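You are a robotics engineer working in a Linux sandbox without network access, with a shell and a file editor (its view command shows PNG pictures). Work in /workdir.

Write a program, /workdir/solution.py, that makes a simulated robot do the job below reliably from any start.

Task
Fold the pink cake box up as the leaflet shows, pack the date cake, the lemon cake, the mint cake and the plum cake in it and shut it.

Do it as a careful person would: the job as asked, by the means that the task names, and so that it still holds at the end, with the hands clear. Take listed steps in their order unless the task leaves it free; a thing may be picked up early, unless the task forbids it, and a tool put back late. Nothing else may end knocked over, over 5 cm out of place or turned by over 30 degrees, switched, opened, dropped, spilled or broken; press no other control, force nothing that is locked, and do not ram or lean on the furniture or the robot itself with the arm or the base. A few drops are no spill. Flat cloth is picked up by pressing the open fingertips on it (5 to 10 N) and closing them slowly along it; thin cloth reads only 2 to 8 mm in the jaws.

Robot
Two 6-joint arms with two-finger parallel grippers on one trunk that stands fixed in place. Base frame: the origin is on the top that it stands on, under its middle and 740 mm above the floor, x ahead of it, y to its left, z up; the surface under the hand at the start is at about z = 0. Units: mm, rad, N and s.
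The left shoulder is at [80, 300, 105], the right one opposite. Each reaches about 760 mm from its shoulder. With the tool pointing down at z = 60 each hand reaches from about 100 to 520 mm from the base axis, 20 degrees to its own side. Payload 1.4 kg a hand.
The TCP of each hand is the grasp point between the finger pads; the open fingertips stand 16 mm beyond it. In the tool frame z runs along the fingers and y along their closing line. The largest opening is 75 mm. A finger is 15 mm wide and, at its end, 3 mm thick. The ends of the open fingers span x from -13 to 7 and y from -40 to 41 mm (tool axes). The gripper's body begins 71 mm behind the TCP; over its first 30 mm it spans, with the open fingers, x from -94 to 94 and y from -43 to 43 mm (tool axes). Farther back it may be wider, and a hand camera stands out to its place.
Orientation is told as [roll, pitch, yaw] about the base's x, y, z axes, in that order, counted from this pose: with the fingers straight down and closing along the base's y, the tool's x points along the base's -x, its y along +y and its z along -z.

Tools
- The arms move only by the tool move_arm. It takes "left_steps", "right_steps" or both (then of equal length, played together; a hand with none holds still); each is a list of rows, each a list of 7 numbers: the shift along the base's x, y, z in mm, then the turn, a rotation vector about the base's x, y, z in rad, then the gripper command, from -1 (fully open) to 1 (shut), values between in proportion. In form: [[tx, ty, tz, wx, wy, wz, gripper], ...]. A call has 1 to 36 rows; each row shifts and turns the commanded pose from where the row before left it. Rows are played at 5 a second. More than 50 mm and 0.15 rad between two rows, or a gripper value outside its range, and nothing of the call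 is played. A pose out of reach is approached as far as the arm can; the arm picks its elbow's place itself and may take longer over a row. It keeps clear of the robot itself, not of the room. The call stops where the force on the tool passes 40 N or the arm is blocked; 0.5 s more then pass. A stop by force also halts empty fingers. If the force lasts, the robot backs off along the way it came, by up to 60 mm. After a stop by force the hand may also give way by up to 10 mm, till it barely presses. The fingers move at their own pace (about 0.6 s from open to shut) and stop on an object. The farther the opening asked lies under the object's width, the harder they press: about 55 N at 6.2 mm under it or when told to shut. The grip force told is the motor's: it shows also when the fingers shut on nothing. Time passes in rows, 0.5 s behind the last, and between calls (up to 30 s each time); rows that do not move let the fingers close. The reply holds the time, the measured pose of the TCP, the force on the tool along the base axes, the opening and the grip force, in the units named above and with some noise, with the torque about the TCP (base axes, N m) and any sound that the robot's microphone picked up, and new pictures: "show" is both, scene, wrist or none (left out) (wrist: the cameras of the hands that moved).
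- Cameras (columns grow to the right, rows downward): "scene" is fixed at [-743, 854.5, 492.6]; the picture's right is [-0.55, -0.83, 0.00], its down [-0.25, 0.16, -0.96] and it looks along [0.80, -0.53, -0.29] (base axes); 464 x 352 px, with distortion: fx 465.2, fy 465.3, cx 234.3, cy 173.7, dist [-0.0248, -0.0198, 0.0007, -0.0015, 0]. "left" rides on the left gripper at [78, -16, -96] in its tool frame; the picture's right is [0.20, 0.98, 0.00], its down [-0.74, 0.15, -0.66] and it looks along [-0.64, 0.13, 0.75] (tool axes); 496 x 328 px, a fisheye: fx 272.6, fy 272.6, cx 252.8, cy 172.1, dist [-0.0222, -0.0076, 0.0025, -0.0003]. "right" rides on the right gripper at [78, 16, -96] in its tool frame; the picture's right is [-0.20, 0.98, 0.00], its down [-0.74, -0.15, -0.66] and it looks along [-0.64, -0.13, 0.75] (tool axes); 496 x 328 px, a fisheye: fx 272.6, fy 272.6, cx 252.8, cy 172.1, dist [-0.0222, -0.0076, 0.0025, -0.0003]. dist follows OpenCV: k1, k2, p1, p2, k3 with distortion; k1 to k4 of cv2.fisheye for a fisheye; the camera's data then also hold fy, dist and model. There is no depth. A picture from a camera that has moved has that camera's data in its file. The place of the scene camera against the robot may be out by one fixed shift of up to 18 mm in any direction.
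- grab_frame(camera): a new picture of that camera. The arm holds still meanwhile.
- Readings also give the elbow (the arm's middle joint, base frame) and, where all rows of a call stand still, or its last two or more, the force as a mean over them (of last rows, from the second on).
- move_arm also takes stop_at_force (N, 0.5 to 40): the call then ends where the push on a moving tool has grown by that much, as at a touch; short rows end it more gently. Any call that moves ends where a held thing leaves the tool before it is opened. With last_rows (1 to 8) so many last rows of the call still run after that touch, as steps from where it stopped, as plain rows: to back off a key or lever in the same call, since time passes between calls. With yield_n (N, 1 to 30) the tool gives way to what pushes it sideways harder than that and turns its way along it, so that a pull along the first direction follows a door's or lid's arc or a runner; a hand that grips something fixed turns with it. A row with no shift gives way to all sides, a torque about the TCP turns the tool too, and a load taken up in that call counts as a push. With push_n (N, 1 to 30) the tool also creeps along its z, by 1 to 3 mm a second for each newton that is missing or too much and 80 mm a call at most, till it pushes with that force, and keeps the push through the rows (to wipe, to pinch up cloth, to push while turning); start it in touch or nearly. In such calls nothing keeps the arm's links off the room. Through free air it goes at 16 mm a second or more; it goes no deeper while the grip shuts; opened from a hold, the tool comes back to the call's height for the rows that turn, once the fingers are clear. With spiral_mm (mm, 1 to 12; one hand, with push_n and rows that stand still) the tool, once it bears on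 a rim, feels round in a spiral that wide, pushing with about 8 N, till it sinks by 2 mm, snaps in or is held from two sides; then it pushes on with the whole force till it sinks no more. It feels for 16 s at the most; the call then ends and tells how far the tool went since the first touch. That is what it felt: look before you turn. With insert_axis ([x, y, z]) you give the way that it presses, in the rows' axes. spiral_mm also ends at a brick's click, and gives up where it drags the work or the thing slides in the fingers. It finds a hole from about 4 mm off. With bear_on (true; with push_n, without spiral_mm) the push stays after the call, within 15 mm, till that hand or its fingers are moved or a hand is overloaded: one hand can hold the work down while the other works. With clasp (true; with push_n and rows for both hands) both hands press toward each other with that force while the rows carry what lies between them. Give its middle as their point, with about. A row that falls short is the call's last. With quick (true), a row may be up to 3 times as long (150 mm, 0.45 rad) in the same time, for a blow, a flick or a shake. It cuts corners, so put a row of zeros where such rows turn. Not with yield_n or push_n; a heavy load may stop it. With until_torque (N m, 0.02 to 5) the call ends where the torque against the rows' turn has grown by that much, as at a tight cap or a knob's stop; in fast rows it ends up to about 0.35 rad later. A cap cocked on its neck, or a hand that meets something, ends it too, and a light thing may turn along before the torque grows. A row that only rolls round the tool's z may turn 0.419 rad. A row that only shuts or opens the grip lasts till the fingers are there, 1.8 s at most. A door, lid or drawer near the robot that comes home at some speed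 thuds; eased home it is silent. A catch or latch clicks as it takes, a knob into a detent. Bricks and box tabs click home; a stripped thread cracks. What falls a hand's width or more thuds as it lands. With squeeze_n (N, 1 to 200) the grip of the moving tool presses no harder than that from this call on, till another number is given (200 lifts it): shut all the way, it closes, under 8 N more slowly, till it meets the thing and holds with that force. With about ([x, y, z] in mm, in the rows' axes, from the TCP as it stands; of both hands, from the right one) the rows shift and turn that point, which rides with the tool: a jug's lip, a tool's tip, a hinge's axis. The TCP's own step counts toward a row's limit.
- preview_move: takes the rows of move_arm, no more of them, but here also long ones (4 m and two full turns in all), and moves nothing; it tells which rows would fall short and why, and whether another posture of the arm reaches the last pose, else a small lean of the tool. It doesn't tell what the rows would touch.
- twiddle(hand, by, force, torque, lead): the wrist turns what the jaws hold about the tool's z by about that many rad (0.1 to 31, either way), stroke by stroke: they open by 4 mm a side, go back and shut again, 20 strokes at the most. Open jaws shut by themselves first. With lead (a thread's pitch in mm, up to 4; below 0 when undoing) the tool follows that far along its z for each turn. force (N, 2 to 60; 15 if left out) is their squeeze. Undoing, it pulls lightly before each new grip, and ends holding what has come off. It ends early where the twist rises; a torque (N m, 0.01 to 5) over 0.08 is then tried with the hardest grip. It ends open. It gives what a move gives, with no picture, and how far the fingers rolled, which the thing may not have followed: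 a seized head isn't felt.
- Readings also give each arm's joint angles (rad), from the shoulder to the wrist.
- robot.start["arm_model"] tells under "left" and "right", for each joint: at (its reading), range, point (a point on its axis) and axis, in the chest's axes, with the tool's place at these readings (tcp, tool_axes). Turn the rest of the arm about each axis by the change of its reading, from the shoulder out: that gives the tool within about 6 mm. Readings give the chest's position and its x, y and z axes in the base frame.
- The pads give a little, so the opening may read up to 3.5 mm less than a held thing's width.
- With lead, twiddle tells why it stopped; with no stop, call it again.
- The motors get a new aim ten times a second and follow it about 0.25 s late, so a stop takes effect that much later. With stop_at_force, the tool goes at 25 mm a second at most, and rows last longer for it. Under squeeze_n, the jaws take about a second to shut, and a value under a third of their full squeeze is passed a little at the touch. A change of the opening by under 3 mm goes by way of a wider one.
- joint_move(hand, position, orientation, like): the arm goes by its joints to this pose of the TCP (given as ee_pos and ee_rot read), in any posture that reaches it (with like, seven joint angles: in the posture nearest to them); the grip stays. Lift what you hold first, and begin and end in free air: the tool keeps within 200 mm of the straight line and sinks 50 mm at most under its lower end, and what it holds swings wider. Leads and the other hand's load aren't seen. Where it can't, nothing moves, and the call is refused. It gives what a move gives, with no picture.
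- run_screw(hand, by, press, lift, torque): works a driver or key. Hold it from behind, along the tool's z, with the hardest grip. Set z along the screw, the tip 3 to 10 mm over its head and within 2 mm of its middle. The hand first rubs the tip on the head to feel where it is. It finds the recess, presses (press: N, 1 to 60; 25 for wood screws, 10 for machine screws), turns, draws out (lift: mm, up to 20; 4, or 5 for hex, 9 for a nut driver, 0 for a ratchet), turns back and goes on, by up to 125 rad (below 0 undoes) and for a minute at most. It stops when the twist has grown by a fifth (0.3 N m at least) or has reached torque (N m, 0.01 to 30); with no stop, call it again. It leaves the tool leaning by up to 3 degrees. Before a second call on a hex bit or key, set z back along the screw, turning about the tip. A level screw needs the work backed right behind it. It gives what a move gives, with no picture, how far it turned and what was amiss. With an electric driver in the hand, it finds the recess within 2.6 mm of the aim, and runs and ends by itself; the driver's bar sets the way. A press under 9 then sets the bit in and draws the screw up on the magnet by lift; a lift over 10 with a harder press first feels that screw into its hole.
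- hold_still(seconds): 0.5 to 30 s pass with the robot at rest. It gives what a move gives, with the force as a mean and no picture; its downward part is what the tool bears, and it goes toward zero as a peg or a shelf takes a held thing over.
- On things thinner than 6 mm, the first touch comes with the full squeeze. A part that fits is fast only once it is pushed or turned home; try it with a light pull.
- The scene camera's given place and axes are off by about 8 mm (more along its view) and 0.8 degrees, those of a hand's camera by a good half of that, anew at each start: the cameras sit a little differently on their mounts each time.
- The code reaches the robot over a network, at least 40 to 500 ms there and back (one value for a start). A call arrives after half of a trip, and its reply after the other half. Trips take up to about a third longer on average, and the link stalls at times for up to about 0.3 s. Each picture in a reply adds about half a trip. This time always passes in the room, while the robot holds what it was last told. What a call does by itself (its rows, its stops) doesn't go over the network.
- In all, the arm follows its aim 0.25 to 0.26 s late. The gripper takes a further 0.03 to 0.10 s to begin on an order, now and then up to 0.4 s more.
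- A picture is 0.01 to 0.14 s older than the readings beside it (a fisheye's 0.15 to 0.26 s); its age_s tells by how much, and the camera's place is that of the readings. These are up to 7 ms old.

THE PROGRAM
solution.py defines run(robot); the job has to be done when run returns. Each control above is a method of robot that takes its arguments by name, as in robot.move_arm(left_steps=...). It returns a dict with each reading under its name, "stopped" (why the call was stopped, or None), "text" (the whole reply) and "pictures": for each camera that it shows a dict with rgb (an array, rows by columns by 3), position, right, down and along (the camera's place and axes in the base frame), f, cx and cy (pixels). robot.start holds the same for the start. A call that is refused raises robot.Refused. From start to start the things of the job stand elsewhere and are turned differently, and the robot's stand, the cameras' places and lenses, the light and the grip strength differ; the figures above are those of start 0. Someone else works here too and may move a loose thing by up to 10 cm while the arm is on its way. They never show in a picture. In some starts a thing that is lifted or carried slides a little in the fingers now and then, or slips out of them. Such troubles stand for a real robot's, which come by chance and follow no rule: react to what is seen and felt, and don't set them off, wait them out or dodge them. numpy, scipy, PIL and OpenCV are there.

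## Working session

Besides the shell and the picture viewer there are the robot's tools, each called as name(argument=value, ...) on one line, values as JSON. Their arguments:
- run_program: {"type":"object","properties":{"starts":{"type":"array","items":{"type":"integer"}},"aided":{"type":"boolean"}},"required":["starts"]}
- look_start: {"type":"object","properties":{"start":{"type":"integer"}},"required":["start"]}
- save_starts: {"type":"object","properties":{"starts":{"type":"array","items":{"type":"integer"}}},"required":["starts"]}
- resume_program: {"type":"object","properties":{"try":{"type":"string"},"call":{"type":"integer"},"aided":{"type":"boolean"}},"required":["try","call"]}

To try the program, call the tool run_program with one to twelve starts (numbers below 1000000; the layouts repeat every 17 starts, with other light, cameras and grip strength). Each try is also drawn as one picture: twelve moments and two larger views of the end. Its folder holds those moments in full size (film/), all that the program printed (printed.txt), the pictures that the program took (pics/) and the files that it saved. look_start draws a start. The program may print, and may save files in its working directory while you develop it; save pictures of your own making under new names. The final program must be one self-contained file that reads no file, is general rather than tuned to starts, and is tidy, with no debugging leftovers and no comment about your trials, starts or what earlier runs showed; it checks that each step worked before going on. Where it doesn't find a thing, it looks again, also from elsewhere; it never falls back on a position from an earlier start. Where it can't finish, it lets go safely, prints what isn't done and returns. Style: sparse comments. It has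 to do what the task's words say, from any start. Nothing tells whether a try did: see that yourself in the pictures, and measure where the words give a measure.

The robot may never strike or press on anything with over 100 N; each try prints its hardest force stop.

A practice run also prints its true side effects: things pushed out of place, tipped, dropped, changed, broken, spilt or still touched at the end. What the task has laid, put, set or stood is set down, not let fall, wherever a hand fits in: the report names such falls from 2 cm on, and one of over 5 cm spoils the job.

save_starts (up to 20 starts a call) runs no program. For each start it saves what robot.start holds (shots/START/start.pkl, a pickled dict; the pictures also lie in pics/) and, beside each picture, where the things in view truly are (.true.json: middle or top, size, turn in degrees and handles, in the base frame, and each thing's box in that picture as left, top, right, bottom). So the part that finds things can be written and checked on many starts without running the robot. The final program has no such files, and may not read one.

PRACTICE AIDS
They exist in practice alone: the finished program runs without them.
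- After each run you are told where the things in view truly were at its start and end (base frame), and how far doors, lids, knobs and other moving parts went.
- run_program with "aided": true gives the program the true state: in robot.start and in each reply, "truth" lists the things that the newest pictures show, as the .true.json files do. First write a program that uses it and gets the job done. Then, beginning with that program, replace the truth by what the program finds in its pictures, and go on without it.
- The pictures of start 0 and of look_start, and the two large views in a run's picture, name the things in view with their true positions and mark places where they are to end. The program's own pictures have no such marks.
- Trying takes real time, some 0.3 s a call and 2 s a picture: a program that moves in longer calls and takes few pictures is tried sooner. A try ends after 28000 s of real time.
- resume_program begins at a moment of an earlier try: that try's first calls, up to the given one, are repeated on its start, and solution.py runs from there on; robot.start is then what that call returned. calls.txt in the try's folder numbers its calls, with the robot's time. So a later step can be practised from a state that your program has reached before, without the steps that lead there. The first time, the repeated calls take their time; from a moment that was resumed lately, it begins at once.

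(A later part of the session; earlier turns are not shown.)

run_program(starts=[340,342,343,344,345,346,348,350,351,353,354,355])

```text
start 340: the program ran to its end; ended at 1303 s after 446 calls; force stops 0; side effects: cake box lid is still touched; picture: runs/132_start340/film.png
truly, at the start (base frame, mm): pink cake box middle [216.0, 151.0, 2.0], turned 114.0 degrees; date cake middle [523.0, 265.0, 20.0], turned -136.0 degrees; pink cake box inside top [214.0, 151.0, 3.0], turned 114.0 degrees; lemon cake middle [455.0, 206.0, 20.0], turned -140.0 degrees; mint cake middle [513.0, 138.0, 20.0], turned -136.0 degrees; plum cake middle [582.0, 196.0, 20.0], turned -148.0 degrees; pink cake box inner wall middle [366.0, 219.0, 2.0], turned to 0.0 degrees (shut 90.0, open 0.0); cake box leaflet middle [375.0, -181.0, 133.0], turned 167.0 degrees; pink cake box wall top middle [342.0, 208.0, 2.0], turned to -0.0 degrees (shut 90.0, open 0.0); pink cake box right front ear middle [275.0, 294.0, 2.0], turned to -0.0 degrees (shut 90.0, open 0.0); pink cake box front wall middle [317.0, 197.0, 2.0], turned to -0.0 degrees (shut 90.0, open 0.0); cake board middle [518.0, 201.0, 5.0], turned -140.0 degrees; pink cake box left front ear middle [362.0, 102.0, 2.0], turned to -0.0 degrees (shut 90.0, open 0.0); pink cake box right side middle [172.0, 248.0, 2.0], turned to 0.0 degrees (shut 90.0, open 0.0); pink cake box left side middle [259.0, 55.0, 2.0], turned to 0.0 degrees (shut 90.0, open 0.0); pink cake box right back ear middle [72.0, 202.0, 2.0], turned to 0.0 degrees (shut 90.0, open 0.0)
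truly, at the end (base frame, mm): pink cake box middle [403.0, 25.0, 2.0], turned 74.0 degrees; date cake middle [523.0, 265.0, 20.0], turned -136.0 degrees; pink cake box inside top [401.0, 26.0, 3.0], turned 74.0 degrees; lemon cake middle [455.0, 206.0, 20.0], turned -140.0 degrees; mint cake middle [513.0, 138.0, 20.0], turned -136.0 degrees; plum cake middle [582.0, 196.0, 20.0], turned -148.0 degrees; pink cake box left lid wing middle [251.0, -11.0, 124.0], turned to 92.9 degrees (shut 90.0, open 0.0); pink cake box lid middle [257.0, 66.0, 113.0], turned to 9.1 degrees (shut 90.0, open 0.0); cake board middle [518.0, 201.0, 5.0], turned -140.0 degrees; pink cake box lid flap middle [236.0, 73.0, 199.0], turned to 73.2 degrees (shut 90.0, open 0.0); pink cake box right side middle [425.0, 104.0, 26.0], turned to 89.0 degrees (shut 90.0, open 0.0); pink cake box left back ear middle [310.0, -5.0, 26.0], turned to 93.9 degrees (shut 90.0, open 0.0); pink cake box right lid wing middle [293.0, 136.0, 124.0], turned to 91.1 degrees (shut 90.0, open 0.0); pink cake box back wall middle [306.0, 53.0, 21.0], turned to 54.1 degrees (shut 90.0, open 0.0); pink cake box right back ear middle [338.0, 101.0, 26.0], turned to 89.6 degrees (shut 90.0, open 0.0); pink cake box wall top middle [484.0, 2.0, 50.0], turned to 88.9 degrees (shut 90.0, open 0.0)
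truly, parts that move: pink cake box inner wall turns from 90 (shut) to 0 (open) degrees: 0 at the start, -0.9 to 110.4 on the way, 90.2 at the end; pink cake box wall top turns from 90 (shut) to 0 (open) degrees: -0 at the start, -0.6 to 97.6 on the way, 88.9 at the end; pink cake box right front ear turns from 90 (shut) to 0 (open) degrees: -0 at the start, -0 to 124.8 on the way, 89.6 at the end; pink cake box front wall turns from 90 (shut) to 0 (open) degrees: -0 at the start, -8.7 to 91.4 on the way, 89.4 at the end; pink cake box left front ear turns from 90 (shut) to 0 (open) degrees: -0 at the start, -6.8 to 124.9 on the way, 89.6 at the end; pink cake box right side turns from 90 (shut) to 0 (open) degrees: 0 at the start, 0 to 129.3 on the way, 89 at the end; pink cake box left side turns from 90 (shut) to 0 (open) degrees: 0 at the start, 0 to 137.8 on the way, 89.3 at the end; pink cake box right back ear turns from 90 (shut) to 0 (open) degrees: 0 at the start, -0.9 to 150.5 on the way, 89.6 at the end

start 342: the program ran to its end; ended at 1389 s after 463 calls; force stops 0; side effects: none; picture: runs/132_start342/film.png
truly, at the start (base frame, mm): pink cake box middle [257.0, 213.0, 2.0], turned 95.0 degrees; date cake middle [646.0, 188.0, 20.0], turned -128.0 degrees; pink cake box inside top [255.0, 212.0, 3.0], turned 95.0 degrees; lemon cake middle [587.0, 121.0, 20.0], turned -132.0 degrees; mint cake middle [654.0, 61.0, 20.0], turned -128.0 degrees; plum cake middle [714.0, 129.0, 20.0], turned -140.0 degrees; pink cake box right front ear middle [359.0, 328.0, 2.0], turned to -0.0 degrees (shut 90.0, open 0.0); pink cake box wall top middle [394.0, 226.0, 2.0], turned to -0.0 degrees (shut 90.0, open 0.0); pink cake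 box inner wall middle [421.0, 228.0, 2.0], turned to 0.0 degrees (shut 90.0, open 0.0); pink cake box front wall middle [367.0, 223.0, 2.0], turned to -0.0 degrees (shut 90.0, open 0.0); pink cake box right side middle [247.0, 318.0, 2.0], turned to 0.0 degrees (shut 90.0, open 0.0); cake box leaflet middle [503.0, -147.0, 133.0], turned 176.0 degrees; pink cake box left front ear middle [379.0, 118.0, 2.0], turned to -0.0 degrees (shut 90.0, open 0.0); pink cake box left side middle [267.0, 107.0, 2.0], turned to 0.0 degrees (shut 90.0, open 0.0); pink cake box right back ear middle [137.0, 307.0, 2.0], turned to 0.0 degrees (shut 90.0, open 0.0); pink cake box back wall middle [147.0, 202.0, 2.0], turned to -0.0 degrees (shut 90.0, open 0.0)
truly, at the end (base frame, mm): pink cake box middle [378.0, 114.0, 2.0], turned 124.0 degrees; pink cake box inside top [377.0, 113.0, 3.0], turned 124.0 degrees; pink cake box right side middle [332.0, 181.0, 26.0], turned to 89.4 degrees (shut 90.0, open 0.0); pink cake box back wall middle [306.0, 64.0, 26.0], turned to 87.5 degrees (shut 90.0, open 0.0); pink cake box wall top middle [447.0, 161.0, 50.0], turned to 89.2 degrees (shut 90.0, open 0.0); pink cake box right lid wing middle [334.0, 172.0, 30.0], turned to 102.3 degrees (shut 90.0, open 0.0); pink cake box front wall middle [450.0, 163.0, 26.0], turned to 89.4 degrees (shut 90.0, open 0.0); pink cake box inner wall middle [444.0, 159.0, 26.0], turned to 89.9 degrees (shut 90.0, open 0.0); pink cake box lid flap middle [440.0, 156.0, 27.0], turned to 86.3 degrees (shut 90.0, open 0.0); pink cake box lid middle [372.0, 110.0, 48.0], turned to 93.4 degrees (shut 90.0, open 0.0); pink cake box left side middle [424.0, 46.0, 26.0], turned to 89.4 degrees (shut 90.0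, open 0.0); cake board middle [650.0, 125.0, 5.0], turned -132.0 degrees; cake box leaflet middle [504.0, -150.0, 133.0], turned 177.0 degrees
truly, parts that move: pink cake box right front ear turns from 90 (shut) to 0 (open) degrees: -0 at the start, -0.8 to 124.8 on the way, 89.6 at the end; pink cake box wall top turns from 90 (shut) to 0 (open) degrees: -0 at the start, -0.6 to 98.3 on the way, 89.2 at the end; pink cake box inner wall turns from 90 (shut) to 0 (open) degrees: 0 at the start, 0 to 108.5 on the way, 89.9 at the end; pink cake box front wall turns from 90 (shut) to 0 (open) degrees: -0 at the start, -4.1 to 90.5 on the way, 89.4 at the end; pink cake box right side turns from 90 (shut) to 0 (open) degrees: 0 at the start, 0 to 134.6 on the way, 89.4 at the end; pink cake box left front ear turns from 90 (shut) to 0 (open) degrees: -0 at the start, -3.5 to 124.4 on the way, 89.6 at the end; pink cake box left side turns from 90 (shut) to 0 (open) degrees: 0 at the start, 0 to 136 on the way, 89.4 at the end; pink cake box right back ear turns from 90 (shut) to 0 (open) degrees: 0 at the start, -0.7 to 162.8 on the way, 89.4 at the end

start 343: the program ran to its end; ended at 1067 s after 396 calls; force stops 0; side effects: none; picture: runs/132_start343/film.png
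truly, at the start (base frame, mm): pink cake box middle [346.0, -94.0, 2.0], turned 36.0 degrees; date cake middle [527.0, -320.0, 20.0], turned -72.0 degrees; pink cake box inside top [345.0, -92.0, 3.0], turned 36.0 degrees; lemon cake middle [549.0, -407.0, 20.0], turned -76.0 degrees; mint cake middle [636.0, -386.0, 20.0], turned -72.0 degrees; plum cake middle [615.0, -299.0, 20.0], turned -84.0 degrees; pink cake box right lid wing middle [295.0, 140.0, 2.0], turned to 0.0 degrees (shut 90.0, open 0.0); cake box leaflet middle [310.0, -593.0, 133.0], turned 129.0 degrees; pink cake box right back ear middle [367.0, 57.0, 2.0], turned to 0.0 degrees (shut 90.0, open 0.0); pink cake box lid flap middle [160.0, 163.0, 2.0], turned to 0.0 degrees (shut 90.0, open 0.0); pink cake box lid middle [219.0, 81.0, 2.0], turned to -0.0 degrees (shut 90.0, open 0.0); pink cake box back wall middle [281.0, -4.0, 2.0], turned to -0.0 degrees (shut 90.0, open 0.0); pink cake box right side middle [432.0, -32.0, 2.0], turned to 0.0 degrees (shut 90.0, open 0.0); pink cake box left lid wing middle [140.0, 28.0, 2.0], turned to 0.0 degrees (shut 90.0, open 0.0); pink cake box left back ear middle [196.0, -66.0, 2.0], turned to 0.0 degrees (shut 90.0, open 0.0); pink cake box right front ear middle [497.0, -123.0, 2.0], turned to -0.0 degrees (shut 90.0, open 0.0)
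truly, at the end (base frame, mm): pink cake box middle [367.0, -146.0, 2.0], turned 30.0 degrees; date cake middle [408.0, -161.0, 14.0], turned -59.0 degrees; pink cake box left side middle [296.0, -187.0, 26.0], turned to 89.6 degrees (shut 90.0, open 0.0); pink cake box left lid wing middle [300.0, -181.0, 31.0], turned to 95.9 degrees (shut 90.0, open 0.0); pink cake box wall top middle [408.0, -219.0, 50.0], turned to 89.8 degrees (shut 90.0, open 0.0); pink cake box lid flap middle [404.0, -212.0, 31.0], turned to 87.4 degrees (shut 90.0, open 0.0); pink cake box front wall middle [410.0, -222.0, 26.0], turned to 89.4 degrees (shut 90.0, open 0.0); pink cake box inner wall middle [406.0, -215.0, 26.0], turned to 89.3 degrees (shut 90.0, open 0.0); pink cake box right back ear middle [372.0, -47.0, 26.0], turned to 90.8 degrees (shut 90.0, open 0.0); pink cake box back wall middle [323.0, -71.0, 26.0], turned to 87.5 degrees (shut 90.0, open 0.0); pink cake box lid middle [363.0, -140.0, 50.0], turned to 92.2 degrees (shut 90.0, open 0.0); pink cake box left back ear middle [278.0, -102.0, 26.0], turned to 90.7 degrees (shut 90.0, open 0.0); pink cake box right lid wing middle [431.0, -105.0, 31.0], turned to 92.2 degrees (shut 90.0, open 0.0); pink cake box right side middle [437.0, -106.0, 26.0], turned to 89.6 degrees (shut 90.0, open 0.0); cake box leaflet middle [310.0, -593.0, 133.0], turned 129.0 degrees; cake board middle [582.0, -353.0, 5.0], turned -76.0 degrees
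truly, parts that move: pink cake box right lid wing turns from 90 (shut) to 0 (open) degrees: 0 at the start, 0 to 157.4 on the way, 92.2 at the end; pink cake box right back ear turns from 90 (shut) to 0 (open) degrees: 0 at the start, -0.5 to 162.1 on the way, 90.8 at the end; pink cake box lid flap turns from 90 (shut) to 0 (open) degrees: 0 at the start, 0 to 124.6 on the way, 87.4 at the end; pink cake box lid turns from 90 (shut) to 0 (open) degrees: -0 at the start, -0.8 to 93.2 on the way, 92.2 at the end; pink cake box back wall turns from 90 (shut) to 0 (open) degrees: -0 at the start, -5.5 to 90.6 on the way, 87.5 at the end; pink cake box right side turns from 90 (shut) to 0 (open) degrees: 0 at the start, 0 to 134.4 on the way, 89.6 at the end; pink cake box left lid wing turns from 90 (shut) to 0 (open) degrees: 0 at the start, 0 to 164 on the way, 95.9 at the end; pink cake box left back ear turns from 90 (shut) to 0 (open) degrees: 0 at the start, -1.4 to 160.7 on the way, 90.7 at the end

start 344: the program ran to its end; ended at 1318 s after 488 calls; force stops 0; side effects: none; picture: runs/132_start344/film.png
truly, at the start (base frame, mm): pink cake box middle [244.0, 221.0, 2.0], turned 113.0 degrees; date cake middle [619.0, 128.0, 20.0], turned -176.0 degrees; pink cake box inside top [243.0, 221.0, 3.0], turned 113.0 degrees; lemon cake middle [529.0, 128.0, 20.0], turned 180.0 degrees; mint cake middle [529.0, 38.0, 20.0], turned -176.0 degrees; plum cake middle [619.0, 38.0, 20.0], turned 172.0 degrees; pink cake box inner wall middle [396.0, 286.0, 2.0], turned to 0.0 degrees (shut 90.0, open 0.0); pink cake box wall top middle [371.0, 276.0, 2.0], turned to -0.0 degrees (shut 90.0, open 0.0); pink cake box front wall middle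 [346.0, 265.0, 2.0], turned to -0.0 degrees (shut 90.0, open 0.0); pink cake box right front ear middle [306.0, 363.0, 2.0], turned to -0.0 degrees (shut 90.0, open 0.0); pink cake box left front ear middle [389.0, 169.0, 2.0], turned to -0.0 degrees (shut 90.0, open 0.0); pink cake box right side middle [203.0, 319.0, 2.0], turned to 0.0 degrees (shut 90.0, open 0.0); pink cake box left side middle [286.0, 124.0, 2.0], turned to 0.0 degrees (shut 90.0, open 0.0); cake box leaflet middle [605.0, -155.0, 133.0], turned 177.0 degrees; cake board middle [574.0, 83.0, 5.0], turned 180.0 degrees; pink cake box back wall middle [142.0, 178.0, 2.0], turned to -0.0 degrees (shut 90.0, open 0.0)
truly, at the end (base frame, mm): pink cake box wall top middle [435.0, 254.0, 50.0], turned to 89.4 degrees (shut 90.0, open 0.0); pink cake box front wall middle [438.0, 256.0, 26.0], turned to 89.4 degrees (shut 90.0, open 0.0); pink cake box inner wall middle [433.0, 251.0, 26.0], turned to 89.8 degrees (shut 90.0, open 0.0); pink cake box right side middle [319.0, 253.0, 26.0], turned to 89.5 degrees (shut 90.0, open 0.0); pink cake box right lid wing middle [321.0, 247.0, 28.0], turned to 94.8 degrees (shut 90.0, open 0.0); pink cake box lid middle [372.0, 191.0, 46.0], turned to 92.6 degrees (shut 90.0, open 0.0); pink cake box back wall middle [315.0, 134.0, 26.0], turned to 89.6 degrees (shut 90.0, open 0.0); pink cake box left side middle [434.0, 137.0, 26.0], turned to 89.4 degrees (shut 90.0, open 0.0); cake board middle [574.0, 83.0, 5.0], turned 180.0 degrees
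truly, parts that move: pink cake box inner wall turns from 90 (shut) to 0 (open) degrees: 0 at the start, -0.8 to 106.4 on the way, 89.8 at the end; pink cake box wall top turns from 90 (shut) to 0 (open) degrees: -0 at the start, -0 to 98.3 on the way, 89.4 at the end; pink cake box front wall turns from 90 (shut) to 0 (open) degrees: -0 at the start, -0 to 90.6 on the way, 89.4 at the end; pink cake box right front ear turns from 90 (shut) to 0 (open) degrees: -0 at the start, -0.1 to 124.9 on the way, 89.6 at the end; pink cake box left front ear turns from 90 (shut) to 0 (open) degrees: -0 at the start, -1.7 to 125.1 on the way, 89.6 at the end; pink cake box right side turns from 90 (shut) to 0 (open) degrees: 0 at the start, 0 to 134.1 on the way, 89.5 at the end; pink cake box left side turns from 90 (shut) to 0 (open) degrees: 0 at the start, 0 to 135.2 on the way, 89.4 at the end; pink cake box back wall turns from 90 (shut) to 0 (open) degrees: -0 at the start, -2.7 to 90.6 on the way, 89.6 at the end

start 345: the program ran to its end; ended at 1659 s after 555 calls; force stops 1, the hardest at 40 N; side effects: none; picture: runs/132_start345/film.png
truly, at the start (base frame, mm): pink cake box middle [365.0, 193.0, 2.0], turned 60.0 degrees; date cake middle [601.0, 187.0, 20.0], turned -45.0 degrees; pink cake box inside top [363.0, 194.0, 3.0], turned 60.0 degrees; lemon cake middle [660.0, 119.0, 20.0], turned -49.0 degrees; mint cake middle [728.0, 178.0, 20.0], turned -45.0 degrees; plum cake middle [669.0, 246.0, 20.0], turned -57.0 degrees; pink cake box right side middle [418.0, 285.0, 2.0], turned to 0.0 degrees (shut 90.0, open 0.0); pink cake box right back ear middle [322.0, 340.0, 2.0], turned to 0.0 degrees (shut 90.0, open 0.0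); pink cake box back wall middle [269.0, 249.0, 2.0], turned to -0.0 degrees (shut 90.0, open 0.0); pink cake box right front ear middle [515.0, 228.0, 2.0], turned to -0.0 degrees (shut 90.0, open 0.0); pink cake box front wall middle [461.0, 138.0, 2.0], turned to -0.0 degrees (shut 90.0, open 0.0); cake box leaflet middle [539.0, -149.0, 133.0], turned 177.0 degrees; pink cake box right lid wing middle [223.0, 386.0, 2.0], turned to 0.0 degrees (shut 90.0, open 0.0); pink cake box wall top middle [484.0, 124.0, 2.0], turned to -0.0 degrees (shut 90.0, open 0.0); pink cake box left side middle [312.0, 102.0, 2.0], turned to -0.0 degrees (shut 90.0, open 0.0); pink cake box lid middle [178.0, 301.0, 2.0], turned to 0.0 degrees (shut 90.0, open 0.0)
truly, at the end (base frame, mm): pink cake box inside top [373.0, 162.0, 3.0], turned 111.0 degrees; pink cake box right lid wing middle [344.0, 233.0, 33.0], turned to 91.8 degrees (shut 90.0, open 0.0); pink cake box right side middle [345.0, 239.0, 26.0], turned to 89.4 degrees (shut 90.0, open 0.0); pink cake box wall top middle [453.0, 192.0, 50.0], turned to 90.5 degrees (shut 90.0, open 0.0); pink cake box lid middle [368.0, 160.0, 51.0], turned to 91.5 degrees (shut 90.0, open 0.0); pink cake box lid flap middle [445.0, 189.0, 33.0], turned to 87.9 degrees (shut 90.0, open 0.0); pink cake box back wall middle [292.0, 132.0, 26.0], turned to 87.3 degrees (shut 90.0, open 0.0); pink cake box inner wall middle [449.0, 191.0, 26.0], turned to 88.6 degrees (shut 90.0, open 0.0); pink cake box front wall middle [456.0, 194.0, 26.0], turned to 89.4 degrees (shut 90.0, open 0.0); pink cake box right back ear middle [277.0, 184.0, 26.0], turned to 89.7 degrees (shut 90.0, open 0.0); pink cake box left lid wing middle [397.0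, 92.0, 33.0], turned to 99.2 degrees (shut 90.0, open 0.0); pink cake box left side middle [403.0, 86.0, 26.0], turned to 89.4 degrees (shut 90.0, open 0.0); cake board middle [665.0, 182.0, 5.0], turned -49.0 degrees; cake box leaflet middle [539.0, -149.0, 133.0], turned 177.0 degrees
truly, parts that move: pink cake box right side turns from 90 (shut) to 0 (open) degrees: 0 at the start, 0 to 134.7 on the way, 89.4 at the end; pink cake box right back ear turns from 90 (shut) to 0 (open) degrees: 0 at the start, -1 to 161.4 on the way, 89.7 at the end; pink cake box back wall turns from 90 (shut) to 0 (open) degrees: -0 at the start, -3.4 to 90.5 on the way, 87.3 at the end; pink cake box right front ear turns from 90 (shut) to 0 (open) degrees: -0 at the start, -1 to 124 on the way, 89.6 at the end; pink cake box front wall turns from 90 (shut) to 0 (open) degrees: -0 at the start, -1.6 to 90.6 on the way, 89.4 at the end; pink cake box right lid wing turns from 90 (shut) to 0 (open) degrees: 0 at the start, 0 to 162.6 on the way, 91.8 at the end; pink cake box wall top turns from 90 (shut) to 0 (open) degrees: -0 at the start, -0 to 98.4 on the way, 90.5 at the end; pink cake box left side turns from 90 (shut) to 0 (open) degrees: -0 at the start, -0 to 135.6 on the way, 89.4 at the end

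start 346: the program ran to its end; ended at 1264 s after 393 calls; force stops 0; side effects: none; picture: runs/132_start346/film.png
truly, at the start (base frame, mm): pink cake box middle [332.0, 180.0, 2.0], turned 75.0 degrees; date cake middle [695.0, 226.0, 20.0], turned 164.0 degrees; pink cake box inside top [331.0, 180.0, 3.0], turned 75.0 degrees; lemon cake middle [610.0, 256.0, 20.0], turned 160.0 degrees; mint cake middle [580.0, 172.0, 20.0], turned 164.0 degrees; plum cake middle [664.0, 141.0, 20.0], turned 152.0 degrees; pink cake box right side middle [359.0, 282.0, 2.0], turned to 0.0 degrees (shut 90.0, open 0.0); pink cake box right front ear middle [468.0, 253.0, 2.0], turned to -0.0 degrees (shut 90.0, open 0.0); pink cake box right back ear middle [253.0, 310.0, 2.0], turned to 0.0 degrees (shut 90.0, open 0.0); pink cake box front wall middle [440.0, 151.0, 2.0], turned to -0.0 degrees (shut 90.0, open 0.0); pink cake box wall top middle [466.0, 144.0, 2.0], turned to -0.0 degrees (shut 90.0, open 0.0); pink cake box inner wall middle [492.0, 138.0, 2.0], turned to 0.0 degrees (shut 90.0, open 0.0); pink cake box back wall middle [225.0, 208.0, 2.0], turned to -0.0 degrees (shut 90.0, open 0.0); pink cake box left side middle [306.0, 77.0, 2.0], turned to 0.0 degrees (shut 90.0, open 0.0); pink cake box left front ear middle [414.0, 49.0, 2.0], turned to -0.0 degrees (shut 90.0, open 0.0); pink cake box right lid wing middle [144.0, 328.0, 2.0], turned to 0.0 degrees (shut 90.0, open 0.0)
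truly, at the end (base frame, mm): pink cake box middle [386.0, 123.0, 2.0], turned 124.0 degrees; pink cake box inside top [384.0, 122.0, 3.0], turned 124.0 degrees; pink cake box right side middle [341.0, 191.0, 26.0], turned to 89.5 degrees (shut 90.0, open 0.0); pink cake box right lid wing middle [340.0, 185.0, 31.0], turned to 89.8 degrees (shut 90.0, open 0.0); pink cake box wall top middle [455.0, 170.0, 50.0], turned to 89.7 degrees (shut 90.0, open 0.0); pink cake box lid flap middle [449.0, 165.0, 30.0], turned to 87.1 degrees (shut 90.0, open 0.0); pink cake box front wall middle [458.0, 171.0, 26.0], turned to 89.4 degrees (shut 90.0, open 0.0); pink cake box inner wall middle [452.0, 167.0, 26.0], turned to 89.4 degrees (shut 90.0, open 0.0); pink cake box back wall middle [313.0, 75.0, 26.0], turned to 87.4 degrees (shut 90.0, open 0.0); pink cake box lid middle [380.0, 119.0, 50.0], turned to 92.5 degrees (shut 90.0, open 0.0); pink cake box left lid wing middle [423.0, 60.0, 31.0], turned to 101.5 degrees (shut 90.0, open 0.0); pink cake box left side middle [431.0, 55.0, 26.0], turned to 89.5 degrees (shut 90.0, open 0.0); cake board middle [637.0, 199.0, 5.0], turned 160.0 degrees; cake box leaflet middle [612.0, -106.0, 133.0], turned 177.0 degrees
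truly, parts that move: pink cake box right side turns from 90 (shut) to 0 (open) degrees: 0 at the start, 0 to 133.4 on the way, 89.5 at the end; pink cake box right front ear turns from 90 (shut) to 0 (open) degrees: -0 at the start, -0 to 124.5 on the way, 89.6 at the end; pink cake box right back ear turns from 90 (shut) to 0 (open) degrees: 0 at the start, 0 to 163 on the way, 89.5 at the end; pink cake box front wall turns from 90 (shut) to 0 (open) degrees: -0 at the start, -5.1 to 90.6 on the way, 89.4 at the end; pink cake box wall top turns from 90 (shut) to 0 (open) degrees: -0 at the start, -0.4 to 98.7 on the way, 89.7 at the end; pink cake box inner wall turns from 90 (shut) to 0 (open) degrees: 0 at the start, -0.9 to 105.4 on the way, 89.4 at the end; pink cake box back wall turns from 90 (shut) to 0 (open) degrees: -0 at the start, -2.9 to 90.6 on the way, 87.4 at the end; pink cake box left side turns from 90 (shut) to 0 (open) degrees: 0 at the start, 0 to 135.1 on the way, 89.5 at the end

start 348: the program ran to its end; ended at 1262 s after 448 calls; force stops 2, the hardest at 40 N; side effects: none; picture: runs/132_start348/film.png
truly, at the start (base frame, mm): pink cake box middle [260.0, 208.0, 2.0], turned 112.0 degrees; date cake middle [609.0, 244.0, 20.0], turned -133.0 degrees; pink cake box inside top [258.0, 207.0, 3.0], turned 112.0 degrees; lemon cake middle [543.0, 183.0, 20.0], turned -137.0 degrees; mint cake middle [604.0, 117.0, 20.0], turned -133.0 degrees; plum cake middle [670.0, 178.0, 20.0], turned -145.0 degrees; pink cake box inner wall middle [414.0, 269.0, 2.0], turned to 0.0 degrees (shut 90.0, open 0.0); pink cake box wall top middle [389.0, 259.0, 2.0], turned to -0.0 degrees (shut 90.0, open 0.0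); pink cake box front wall middle [363.0, 249.0, 2.0], turned to -0.0 degrees (shut 90.0, open 0.0); pink cake box right front ear middle [326.0, 347.0, 2.0], turned to -0.0 degrees (shut 90.0, open 0.0); cake box leaflet middle [506.0, -169.0, 133.0], turned 169.0 degrees; pink cake box left front ear middle [403.0, 151.0, 2.0], turned to -0.0 degrees (shut 90.0, open 0.0); pink cake box right side middle [221.0, 306.0, 2.0], turned to 0.0 degrees (shut 90.0, open 0.0); pink cake box left side middle [299.0, 110.0, 2.0], turned to 0.0 degrees (shut 90.0, open 0.0); cake board middle [606.0, 180.0, 5.0], turned -137.0 degrees; pink cake box back wall middle [157.0, 167.0, 2.0], turned to -0.0 degrees (shut 90.0, open 0.0)
truly, at the end (base frame, mm): pink cake box middle [340.0, 107.0, 2.0], turned 125.0 degrees; pink cake box inside top [339.0, 106.0, 3.0], turned 125.0 degrees; pink cake box wall top middle [409.0, 154.0, 49.0], turned to 92.7 degrees (shut 90.0, open 0.0); pink cake box back wall middle [268.0, 57.0, 26.0], turned to 87.5 degrees (shut 90.0, open 0.0); pink cake box front wall middle [411.0, 156.0, 26.0], turned to 89.4 degrees (shut 90.0, open 0.0); pink cake box inner wall middle [406.0, 152.0, 26.0], turned to 86.5 degrees (shut 90.0, open 0.0); pink cake box lid flap middle [402.0, 150.0, 23.0], turned to 84.9 degrees (shut 90.0, open 0.0); pink cake box right side middle [294.0, 174.0, 26.0], turned to 89.9 degrees (shut 90.0, open 0.0); pink cake box right lid wing middle [292.0, 167.0, 27.0], turned to 89.9 degrees (shut 90.0, open 0.0); pink cake box lid middle [334.0, 103.0, 46.0], turned to 94.8 degrees (shut 90.0, open 0.0); pink cake box left lid wing middle [379.0, 43.0, 28.0], turned to 97.0 degrees (shut 90.0, open 0.0); pink cake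 box left side middle [387.0, 40.0, 26.0], turned to 89.6 degrees (shut 90.0, open 0.0); cake board middle [606.0, 180.0, 5.0], turned -137.0 degrees; cake box leaflet middle [506.0, -169.0, 133.0], turned 169.0 degrees
truly, parts that move: pink cake box inner wall turns from 90 (shut) to 0 (open) degrees: 0 at the start, -1.1 to 106 on the way, 86.5 at the end; pink cake box wall top turns from 90 (shut) to 0 (open) degrees: -0 at the start, -0 to 98.3 on the way, 92.7 at the end; pink cake box front wall turns from 90 (shut) to 0 (open) degrees: -0 at the start, -0.1 to 90.6 on the way, 89.4 at the end; pink cake box right front ear turns from 90 (shut) to 0 (open) degrees: -0 at the start, -4.8 to 125.9 on the way, 89.6 at the end; pink cake box left front ear turns from 90 (shut) to 0 (open) degrees: -0 at the start, -0 to 124.8 on the way, 89.6 at the end; pink cake box right side turns from 90 (shut) to 0 (open) degrees: 0 at the start, 0 to 136.9 on the way, 89.9 at the end; pink cake box left side turns from 90 (shut) to 0 (open) degrees: 0 at the start, 0 to 134.1 on the way, 89.6 at the end; pink cake box back wall turns from 90 (shut) to 0 (open) degrees: -0 at the start, -3.4 to 90.5 on the way, 87.5 at the end

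start 350: the program ran to its end; ended at 1375 s after 450 calls; force stops 0; side effects: none; picture: runs/132_start350/film.png
truly, at the start (base frame, mm): pink cake box middle [259.0, 211.0, 2.0], turned 121.0 degrees; date cake middle [610.0, 227.0, 20.0], turned -121.0 degrees; pink cake box inside top [258.0, 210.0, 3.0], turned 121.0 degrees; lemon cake middle [558.0, 154.0, 20.0], turned -125.0 degrees; mint cake middle [632.0, 102.0, 20.0], turned -121.0 degrees; plum cake middle [684.0, 175.0, 20.0], turned -133.0 degrees; pink cake box inner wall middle [401.0, 295.0, 2.0], turned to 0.0 degrees (shut 90.0, open 0.0); pink cake box wall top middle [378.0, 282.0, 2.0], turned to -0.0 degrees (shut 90.0, open 0.0); pink cake box front wall middle [355.0, 268.0, 2.0], turned to -0.0 degrees (shut 90.0, open 0.0); cake box leaflet middle [446.0, -161.0, 133.0], turned 176.0 degrees; pink cake box right front ear middle [302.0, 359.0, 2.0], turned to -0.0 degrees (shut 90.0, open 0.0); pink cake box left front ear middle [410.0, 178.0, 2.0], turned to -0.0 degrees (shut 90.0, open 0.0); pink cake box right side middle [205.0, 302.0, 2.0], turned to 0.0 degrees (shut 90.0, open 0.0); pink cake box left side middle [313.0, 120.0, 2.0], turned to 0.0 degrees (shut 90.0, open 0.0); cake board middle [621.0, 165.0, 5.0], turned -125.0 degrees; pink cake box back wall middle [164.0, 155.0, 2.0], turned to -0.0 degrees (shut 90.0, open 0.0)
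truly, at the end (base frame, mm): pink cake box wall top middle [410.0, 265.0, 50.0], turned to 89.2 degrees (shut 90.0, open 0.0); pink cake box front wall middle [412.0, 268.0, 26.0], turned to 89.4 degrees (shut 90.0, open 0.0); pink cake box right side middle [293.0, 263.0, 26.0], turned to 89.5 degrees (shut 90.0, open 0.0); pink cake box right lid wing middle [295.0, 256.0, 28.0], turned to 93.8 degrees (shut 90.0, open 0.0); pink cake box back wall middle [290.0, 144.0, 26.0], turned to 88.8 degrees (shut 90.0, open 0.0); pink cake box lid middle [347.0, 201.0, 46.0], turned to 93.5 degrees (shut 90.0, open 0.0); pink cake box left lid wing middle [403.0, 149.0, 28.0], turned to 91.2 degrees (shut 90.0, open 0.0); pink cake box left side middle [409.0, 148.0, 26.0], turned to 89.5 degrees (shut 90.0, open 0.0); cake box leaflet middle [446.0, -161.0, 133.0], turned 176.0 degrees; cake board middle [621.0, 164.0, 5.0], turned -125.0 degrees
truly, parts that move: pink cake box inner wall turns from 90 (shut) to 0 (open) degrees: 0 at the start, -0.9 to 107.8 on the way, 89.9 at the end; pink cake box wall top turns from 90 (shut) to 0 (open) degrees: -0 at the start, -0 to 98.3 on the way, 89.2 at the end; pink cake box front wall turns from 90 (shut) to 0 (open) degrees: -0 at the start, -0 to 90.6 on the way, 89.4 at the end; pink cake box right front ear turns from 90 (shut) to 0 (open) degrees: -0 at the start, -2.4 to 125 on the way, 89.6 at the end; pink cake box left front ear turns from 90 (shut) to 0 (open) degrees: -0 at the start, -0 to 125.6 on the way, 89.6 at the end; pink cake box right side turns from 90 (shut) to 0 (open) degrees: 0 at the start, 0 to 135.6 on the way, 89.5 at the end; pink cake box left side turns from 90 (shut) to 0 (open) degrees: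 0 at the start, 0 to 133.1 on the way, 89.5 at the end; pink cake box back wall turns from 90 (shut) to 0 (open) degrees: -0 at the start, -3.2 to 90.6 on the way, 88.8 at the end

start 351: the program ran to its end; ended at 1782 s after 627 calls; force stops 0; side effects: cake box lid is still touched; picture: runs/132_start351/film.png
truly, at the start (base frame, mm): pink cake box middle [267.0, 225.0, 2.0], turned 101.0 degrees; date cake middle [712.0, 123.0, 20.0], turned 78.0 degrees; pink cake box inside top [265.0, 225.0, 3.0], turned 101.0 degrees; lemon cake middle [737.0, 210.0, 20.0], turned 74.0 degrees; mint cake middle [650.0, 235.0, 20.0], turned 78.0 degrees; plum cake middle [625.0, 149.0, 20.0], turned 66.0 degrees; pink cake box wall top middle [402.0, 251.0, 2.0], turned to -0.0 degrees (shut 90.0, open 0.0); pink cake box inner wall middle [429.0, 256.0, 2.0], turned to 0.0 degrees (shut 90.0, open 0.0); pink cake box front wall middle [375.0, 246.0, 2.0], turned to -0.0 degrees (shut 90.0, open 0.0); pink cake box right front ear middle [357.0, 350.0, 2.0], turned to -0.0 degrees (shut 90.0, open 0.0); pink cake box left front ear middle [397.0, 143.0, 2.0], turned to -0.0 degrees (shut 90.0, open 0.0); pink cake box right side middle [247.0, 329.0, 2.0], turned to 0.0 degrees (shut 90.0, open 0.0); cake box leaflet middle [533.0, -152.0, 133.0], turned -170.0 degrees; pink cake box left side middle [286.0, 122.0, 2.0], turned to 0.0 degrees (shut 90.0, open 0.0); pink cake box back wall middle [158.0, 205.0, 2.0], turned to -0.0 degrees (shut 90.0, open 0.0); pink cake box right back ear middle [139.0, 308.0, 2.0], turned to 0.0 degrees (shut 90.0, open 0.0)
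truly, at the end (base frame, mm): pink cake box middle [113.0, -70.0, 2.0], turned 141.0 degrees; date cake middle [167.0, -47.0, 14.0], turned 51.0 degrees; pink cake box inside top [112.0, -72.0, 3.0], turned 141.0 degrees; lemon cake middle [111.0, -104.0, 14.0], turned 50.0 degrees; mint cake middle [68.0, -61.0, 14.0], turned 52.0 degrees; plum cake middle [120.0, -9.0, 14.0], turned 51.0 degrees; pink cake box wall top middle [166.0, -5.0, 50.0], turned to 88.8 degrees (shut 90.0, open 0.0); pink cake box front wall middle [168.0, -3.0, 26.0], turned to 89.4 degrees (shut 90.0, open 0.0); pink cake box inner wall middle [163.0, -8.0, 26.0], turned to 90.4 degrees (shut 90.0, open 0.0); pink cake box right side middle [50.0, -20.0, 26.0], turned to 91.5 degrees (shut 90.0, open 0.0); pink cake box left side middle [176.0, -121.0, 26.0], turned to 91.5 degrees (shut 90.0, open 0.0); pink cake box right lid wing middle [1.0, -88.0, 121.0], turned to 91.4 degrees (shut 90.0, open 0.0); pink cake box left lid wing middle [121.0, -184.0, 121.0], turned to 89.8 degrees (shut 90.0, open 0.0); pink cake box right back ear middle [19.0, -101.0, 25.0], turned to 90.4 degrees (shut 90.0, open 0.0); pink cake box left back ear middle [103.0, -169.0, 25.0], turned to 89.1 degrees (shut 90.0, open 0.0); pink cake box lid middle [49.0, -151.0, 120.0], turned to 46.4 degrees (shut 90.0, open 0.0)
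truly, parts that move: pink cake box wall top turns from 90 (shut) to 0 (open) degrees: -0 at the start, -0.5 to 98.1 on the way, 88.8 at the end; pink cake box inner wall turns from 90 (shut) to 0 (open) degrees: 0 at the start, 0 to 107 on the way, 90.4 at the end; pink cake box front wall turns from 90 (shut) to 0 (open) degrees: -0 at the start, -2.8 to 90.5 on the way, 89.4 at the end; pink cake box right front ear turns from 90 (shut) to 0 (open) degrees: -0 at the start, -2.2 to 124.5 on the way, 89.6 at the end; pink cake box left front ear turns from 90 (shut) to 0 (open) degrees: -0 at the start, -1 to 125 on the way, 89.6 at the end; pink cake box right side turns from 90 (shut) to 0 (open) degrees: 0 at the start, 0 to 135.5 on the way, 91.5 at the end; pink cake box left side turns from 90 (shut) to 0 (open) degrees: 0 at the start, 0 to 134.7 on the way, 91.5 at the end; pink cake box back wall turns from 90 (shut) to 0 (open) degrees: -0 at the start, -2.8 to 90.6 on the way, 53.5 at the end

start 353: the program ran to its end; ended at 1178 s after 438 calls; force stops 1, the hardest at 40 N; side effects: none; picture: runs/132_start353/film.png
truly, at the start (base frame, mm): pink cake box middle [282.0, -128.0, 2.0], turned 26.0 degrees; date cake middle [620.0, -426.0, 20.0], turned -172.0 degrees; pink cake box inside top [281.0, -127.0, 3.0], turned 26.0 degrees; lemon cake middle [530.0, -432.0, 20.0], turned -176.0 degrees; mint cake middle [537.0, -522.0, 20.0], turned -172.0 degrees; plum cake middle [626.0, -516.0, 20.0], turned 176.0 degrees; pink cake box inner wall middle [355.0, -276.0, 2.0], turned to 0.0 degrees (shut 90.0, open 0.0); pink cake box wall top middle [343.0, -252.0, 2.0], turned to -0.0 degrees (shut 90.0, open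 0.0); pink cake box front wall middle [331.0, -227.0, 2.0], turned to -0.0 degrees (shut 90.0, open 0.0); pink cake box right front ear middle [427.0, -182.0, 2.0], turned to -0.0 degrees (shut 90.0, open 0.0); pink cake box left front ear middle [238.0, -276.0, 2.0], turned to -0.0 degrees (shut 90.0, open 0.0); pink cake box right side middle [377.0, -81.0, 2.0], turned to 0.0 degrees (shut 90.0, open 0.0); pink cake box right lid wing middle [270.0, 111.0, 2.0], turned to 0.0 degrees (shut 90.0, open 0.0); pink cake box left side middle [187.0, -175.0, 2.0], turned to 0.0 degrees (shut 90.0, open 0.0); cake board middle [578.0, -474.0, 5.0], turned -176.0 degrees; pink cake box right back ear middle [327.0, 18.0, 2.0], turned to 0.0 degrees (shut 90.0, open 0.0)
truly, at the end (base frame, mm): pink cake box middle [345.0, -118.0, 2.0], turned 54.0 degrees; date cake middle [385.0, -110.0, 14.0], turned -121.0 degrees; pink cake box inside top [344.0, -117.0, 3.0], turned 54.0 degrees; pink cake box wall top middle [413.0, -167.0, 50.0], turned to 89.9 degrees (shut 90.0, open 0.0); pink cake box front wall middle [416.0, -169.0, 26.0], turned to 89.4 degrees (shut 90.0, open 0.0); pink cake box inner wall middle [410.0, -165.0, 26.0], turned to 89.3 degrees (shut 90.0, open 0.0); pink cake box lid flap middle [406.0, -162.0, 23.0], turned to 84.9 degrees (shut 90.0, open 0.0); pink cake box right back ear middle [309.0, -25.0, 26.0], turned to 89.4 degrees (shut 90.0, open 0.0); pink cake box left side middle [298.0, -185.0, 26.0], turned to 89.6 degrees (shut 90.0, open 0.0); pink cake box left lid wing middle [297.0, -178.0, 27.0], turned to 91.1 degrees (shut 90.0, open 0.0); pink cake box lid middle [339.0, -114.0, 46.0], turned to 94.8 degrees (shut 90.0, open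 0.0); pink cake box back wall middle [274.0, -67.0, 26.0], turned to 87.5 degrees (shut 90.0, open 0.0); pink cake box right lid wing middle [386.0, -53.0, 27.0], turned to 90.6 degrees (shut 90.0, open 0.0); pink cake box right side middle [393.0, -52.0, 26.0], turned to 89.6 degrees (shut 90.0, open 0.0); cake board middle [578.0, -474.0, 5.0], turned -176.0 degrees; cake box leaflet middle [220.0, -560.0, 133.0], turned 120.0 degrees
truly, parts that move: pink cake box inner wall turns from 90 (shut) to 0 (open) degrees: 0 at the start, 0 to 105 on the way, 89.3 at the end; pink cake box wall top turns from 90 (shut) to 0 (open) degrees: -0 at the start, -0 to 98.3 on the way, 89.9 at the end; pink cake box front wall turns from 90 (shut) to 0 (open) degrees: -0 at the start, -7.6 to 90.5 on the way, 89.4 at the end; pink cake box right front ear turns from 90 (shut) to 0 (open) degrees: -0 at the start, -7.5 to 123.8 on the way, 89.6 at the end; pink cake box left front ear turns from 90 (shut) to 0 (open) degrees: -0 at the start, -8.9 to 124.8 on the way, 89.6 at the end; pink cake box right side turns from 90 (shut) to 0 (open) degrees: 0 at the start, 0 to 138.2 on the way, 89.6 at the end; pink cake box right lid wing turns from 90 (shut) to 0 (open) degrees: 0 at the start, 0 to 153.8 on the way, 90.6 at the end; pink cake box left side turns from 90 (shut) to 0 (open) degrees: 0 at the start, 0 to 138.8 on the way, 89.6 at the end

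start 354: the program ran to its end; ended at 1165 s after 426 calls; force stops 1, the hardest at 40 N; side effects: none; picture: runs/132_start354/film.png
truly, at the start (base frame, mm): pink cake box middle [296.0, 135.0, 2.0], turned 127.0 degrees; date cake middle [734.0, 243.0, 20.0], turned 161.0 degrees; pink cake box inside top [294.0, 134.0, 3.0], turned 127.0 degrees; lemon cake middle [651.0, 278.0, 20.0], turned 157.0 degrees; mint cake middle [616.0, 195.0, 20.0], turned 161.0 degrees; plum cake middle [699.0, 160.0, 20.0], turned 149.0 degrees; pink cake box inner wall middle [428.0, 234.0, 2.0], turned to 0.0 degrees (shut 90.0, open 0.0); pink cake box right front ear middle [322.0, 287.0, 2.0], turned to -0.0 degrees (shut 90.0, open 0.0); pink cake box wall top middle [406.0, 218.0, 2.0], turned to -0.0 degrees (shut 90.0, open 0.0); pink cake box front wall middle [384.0, 202.0, 2.0], turned to -0.0 degrees (shut 90.0, open 0.0); pink cake box right side middle [232.0, 220.0, 2.0], turned to 0.0 degrees (shut 90.0, open 0.0); pink cake box left front ear middle [449.0, 118.0, 2.0], turned to -0.0 degrees (shut 90.0, open 0.0); cake box leaflet middle [608.0, -163.0, 133.0], turned -170.0 degrees; pink cake box left side middle [359.0, 51.0, 2.0], turned to 0.0 degrees (shut 90.0, open 0.0); cake board middle [675.0, 219.0, 5.0], turned 157.0 degrees; pink cake box right back ear middle [144.0, 153.0, 2.0], turned to 0.0 degrees (shut 90.0, open 0.0)
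truly, at the end (base frame, mm): pink cake box middle [369.0, 178.0, 2.0], turned 141.0 degrees; pink cake box inside top [367.0, 176.0, 3.0], turned 141.0 degrees; pink cake box wall top middle [421.0, 242.0, 50.0], turned to 82.8 degrees (shut 90.0, open 0.0); pink cake box front wall middle [423.0, 245.0, 26.0], turned to 89.4 degrees (shut 90.0, open 0.0); pink cake box inner wall middle [419.0, 239.0, 27.0], turned to 96.2 degrees (shut 90.0, open 0.0); pink cake box lid flap middle [416.0, 236.0, 23.0], turned to 85.0 degrees (shut 90.0, open 0.0); pink cake box right side middle [305.0, 229.0, 26.0], turned to 89.6 degrees (shut 90.0, open 0.0); pink cake box right lid wing middle [308.0, 221.0, 28.0], turned to 99.0 degrees (shut 90.0, open 0.0); pink cake box back wall middle [313.0, 110.0, 26.0], turned to 87.6 degrees (shut 90.0, open 0.0); pink cake box lid middle [364.0, 172.0, 46.0], turned to 94.7 degrees (shut 90.0, open 0.0); pink cake box left lid wing middle [424.0, 126.0, 28.0], turned to 94.8 degrees (shut 90.0, open 0.0); pink cake box left side middle [432.0, 126.0, 26.0], turned to 89.6 degrees (shut 90.0, open 0.0); cake board middle [675.0, 219.0, 5.0], turned 157.0 degrees; tea chest lid middle [275.0, -46.0, -282.0], turned to 104.0 degrees (shut 0.0, open 104.0); cake box leaflet middle [602.0, -154.0, 133.0], turned -172.0 degrees
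truly, parts that move: pink cake box inner wall turns from 90 (shut) to 0 (open) degrees: 0 at the start, -0.9 to 109.2 on the way, 96.2 at the end; pink cake box right front ear turns from 90 (shut) to 0 (open) degrees: -0 at the start, -1.2 to 125 on the way, 89.6 at the end; pink cake box wall top turns from 90 (shut) to 0 (open) degrees: -0 at the start, -0 to 97.9 on the way, 82.8 at the end; pink cake box front wall turns from 90 (shut) to 0 (open) degrees: -0 at the start, -5.9 to 90.5 on the way, 89.4 at the end; pink cake box right side turns from 90 (shut) to 0 (open) degrees: 0 at the start, 0 to 134.9 on the way, 89.6 at the end; pink cake box left front ear turns from 90 (shut) to 0 (open) degrees: -0 at the start, -3.8 to 123.8 on the way, 89.6 at the end; pink cake box left side turns from 90 (shut) to 0 (open) degrees: 0 at the start, 0 to 136.3 on the way, 89.6 at the end; pink cake box right back ear turns from 90 (shut) to 0 (open) degrees: 0 at the start, -1.2 to 162.1 on the way, 89.7 at the end

start 355: the program ran to its end; ended at 1914 s after 681 calls; force stops 0; side effects: none; picture: runs/132_start355/film.png
truly, at the start (base frame, mm): pink cake box middle [299.0, 209.0, 2.0], turned 99.0 degrees; date cake middle [778.0, 272.0, 20.0], turned -173.0 degrees; pink cake box inside top [298.0, 209.0, 3.0], turned 99.0 degrees; lemon cake middle [688.0, 267.0, 20.0], turned -177.0 degrees; mint cake middle [692.0, 177.0, 20.0], turned -173.0 degrees; plum cake middle [782.0, 182.0, 20.0], turned 175.0 degrees; pink cake box right front ear middle [394.0, 331.0, 2.0], turned to -0.0 degrees (shut 90.0, open 0.0); pink cake box front wall middle [409.0, 226.0, 2.0], turned to -0.0 degrees (shut 90.0, open 0.0); pink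 cake box wall top middle [436.0, 231.0, 2.0], turned to -0.0 degrees (shut 90.0, open 0.0); pink cake box inner wall middle [462.0, 235.0, 2.0], turned to 0.0 degrees (shut 90.0, open 0.0); pink cake box right side middle [283.0, 313.0, 2.0], turned to 0.0 degrees (shut 90.0, open 0.0); pink cake box left front ear middle [427.0, 122.0, 2.0], turned to -0.0 degrees (shut 90.0, open 0.0); pink cake box left side middle [316.0, 105.0, 2.0], turned to 0.0 degrees (shut 90.0, open 0.0); pink cake box back wall middle [190.0, 191.0, 2.0], turned to -0.0 degrees (shut 90.0, open 0.0); pink cake box left back ear middle [207.0, 87.0, 2.0], turned to 0.0 degrees (shut 90.0, open 0.0); cake box leaflet middle [675.0, -134.0, 133.0], turned 174.0 degrees
truly, at the end (base frame, mm): pink cake box middle [504.0, 104.0, 2.0], turned 126.0 degrees; date cake middle [554.0, 110.0, 14.0], turned 129.0 degrees; pink cake box inside top [502.0, 103.0, 3.0], turned 126.0 degrees; lemon cake middle [519.0, 160.0, 14.0], turned 127.0 degrees; mint cake middle [454.0, 117.0, 14.0], turned 128.0 degrees; plum cake middle [492.0, 62.0, 14.0], turned 127.0 degrees; pink cake box right lid wing middle [404.0, 121.0, 113.0], turned to 102.7 degrees (shut 90.0, open 0.0); pink cake box right side middle [455.0, 169.0, 26.0], turned to 89.1 degrees (shut 90.0, open 0.0); pink cake box lid middle [433.0, 51.0, 117.0], turned to 57.1 degrees (shut 90.0, open 0.0); pink cake box right back ear middle [406.0, 100.0, 26.0], turned to 94.7 degrees (shut 90.0, open 0.0); pink cake box back wall middle [422.0, 44.0, 21.0], turned to 52.6 degrees (shut 90.0, open 0.0); pink cake box lid flap middle [458.0, 70.0, 212.0], turned to -6.7 degrees (shut 90.0, open 0.0); pink cake box wall top middle [571.0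, 153.0, 50.0], turned to 89.5 degrees (shut 90.0, open 0.0); pink cake box left lid wing middle [493.0, 0.0, 113.0], turned to 89.2 degrees (shut 90.0, open 0.0); pink cake box inner wall middle [568.0, 151.0, 26.0], turned to 89.6 degrees (shut 90.0, open 0.0); pink cake box front wall middle [574.0, 155.0, 26.0], turned to 89.4 degrees (shut 90.0, open 0.0)
truly, parts that move: pink cake box right front ear turns from 90 (shut) to 0 (open) degrees: -0 at the start, -2.3 to 124.9 on the way, 89.6 at the end; pink cake box front wall turns from 90 (shut) to 0 (open) degrees: -0 at the start, -9.5 to 90.6 on the way, 89.4 at the end; pink cake box wall top turns from 90 (shut) to 0 (open) degrees: -0 at the start, -0.1 to 98.2 on the way, 89.5 at the end; pink cake box inner wall turns from 90 (shut) to 0 (open) degrees: 0 at the start, 0 to 109.4 on the way, 89.6 at the end; pink cake box right side turns from 90 (shut) to 0 (open) degrees: 0 at the start, 0 to 135.6 on the way, 89.1 at the end; pink cake box left front ear turns from 90 (shut) to 0 (open) degrees: -0 at the start, -6.6 to 124.5 on the way, 89.6 at the end; pink cake box left side turns from 90 (shut) to 0 (open) degrees: 0 at the start, 0 to 137.7 on the way, 89.2 at the end; pink cake box back wall turns from 90 (shut) to 0 (open) degrees: -0 at the start, -2.9 to 90.6 on the way, 52.6 at the end
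```

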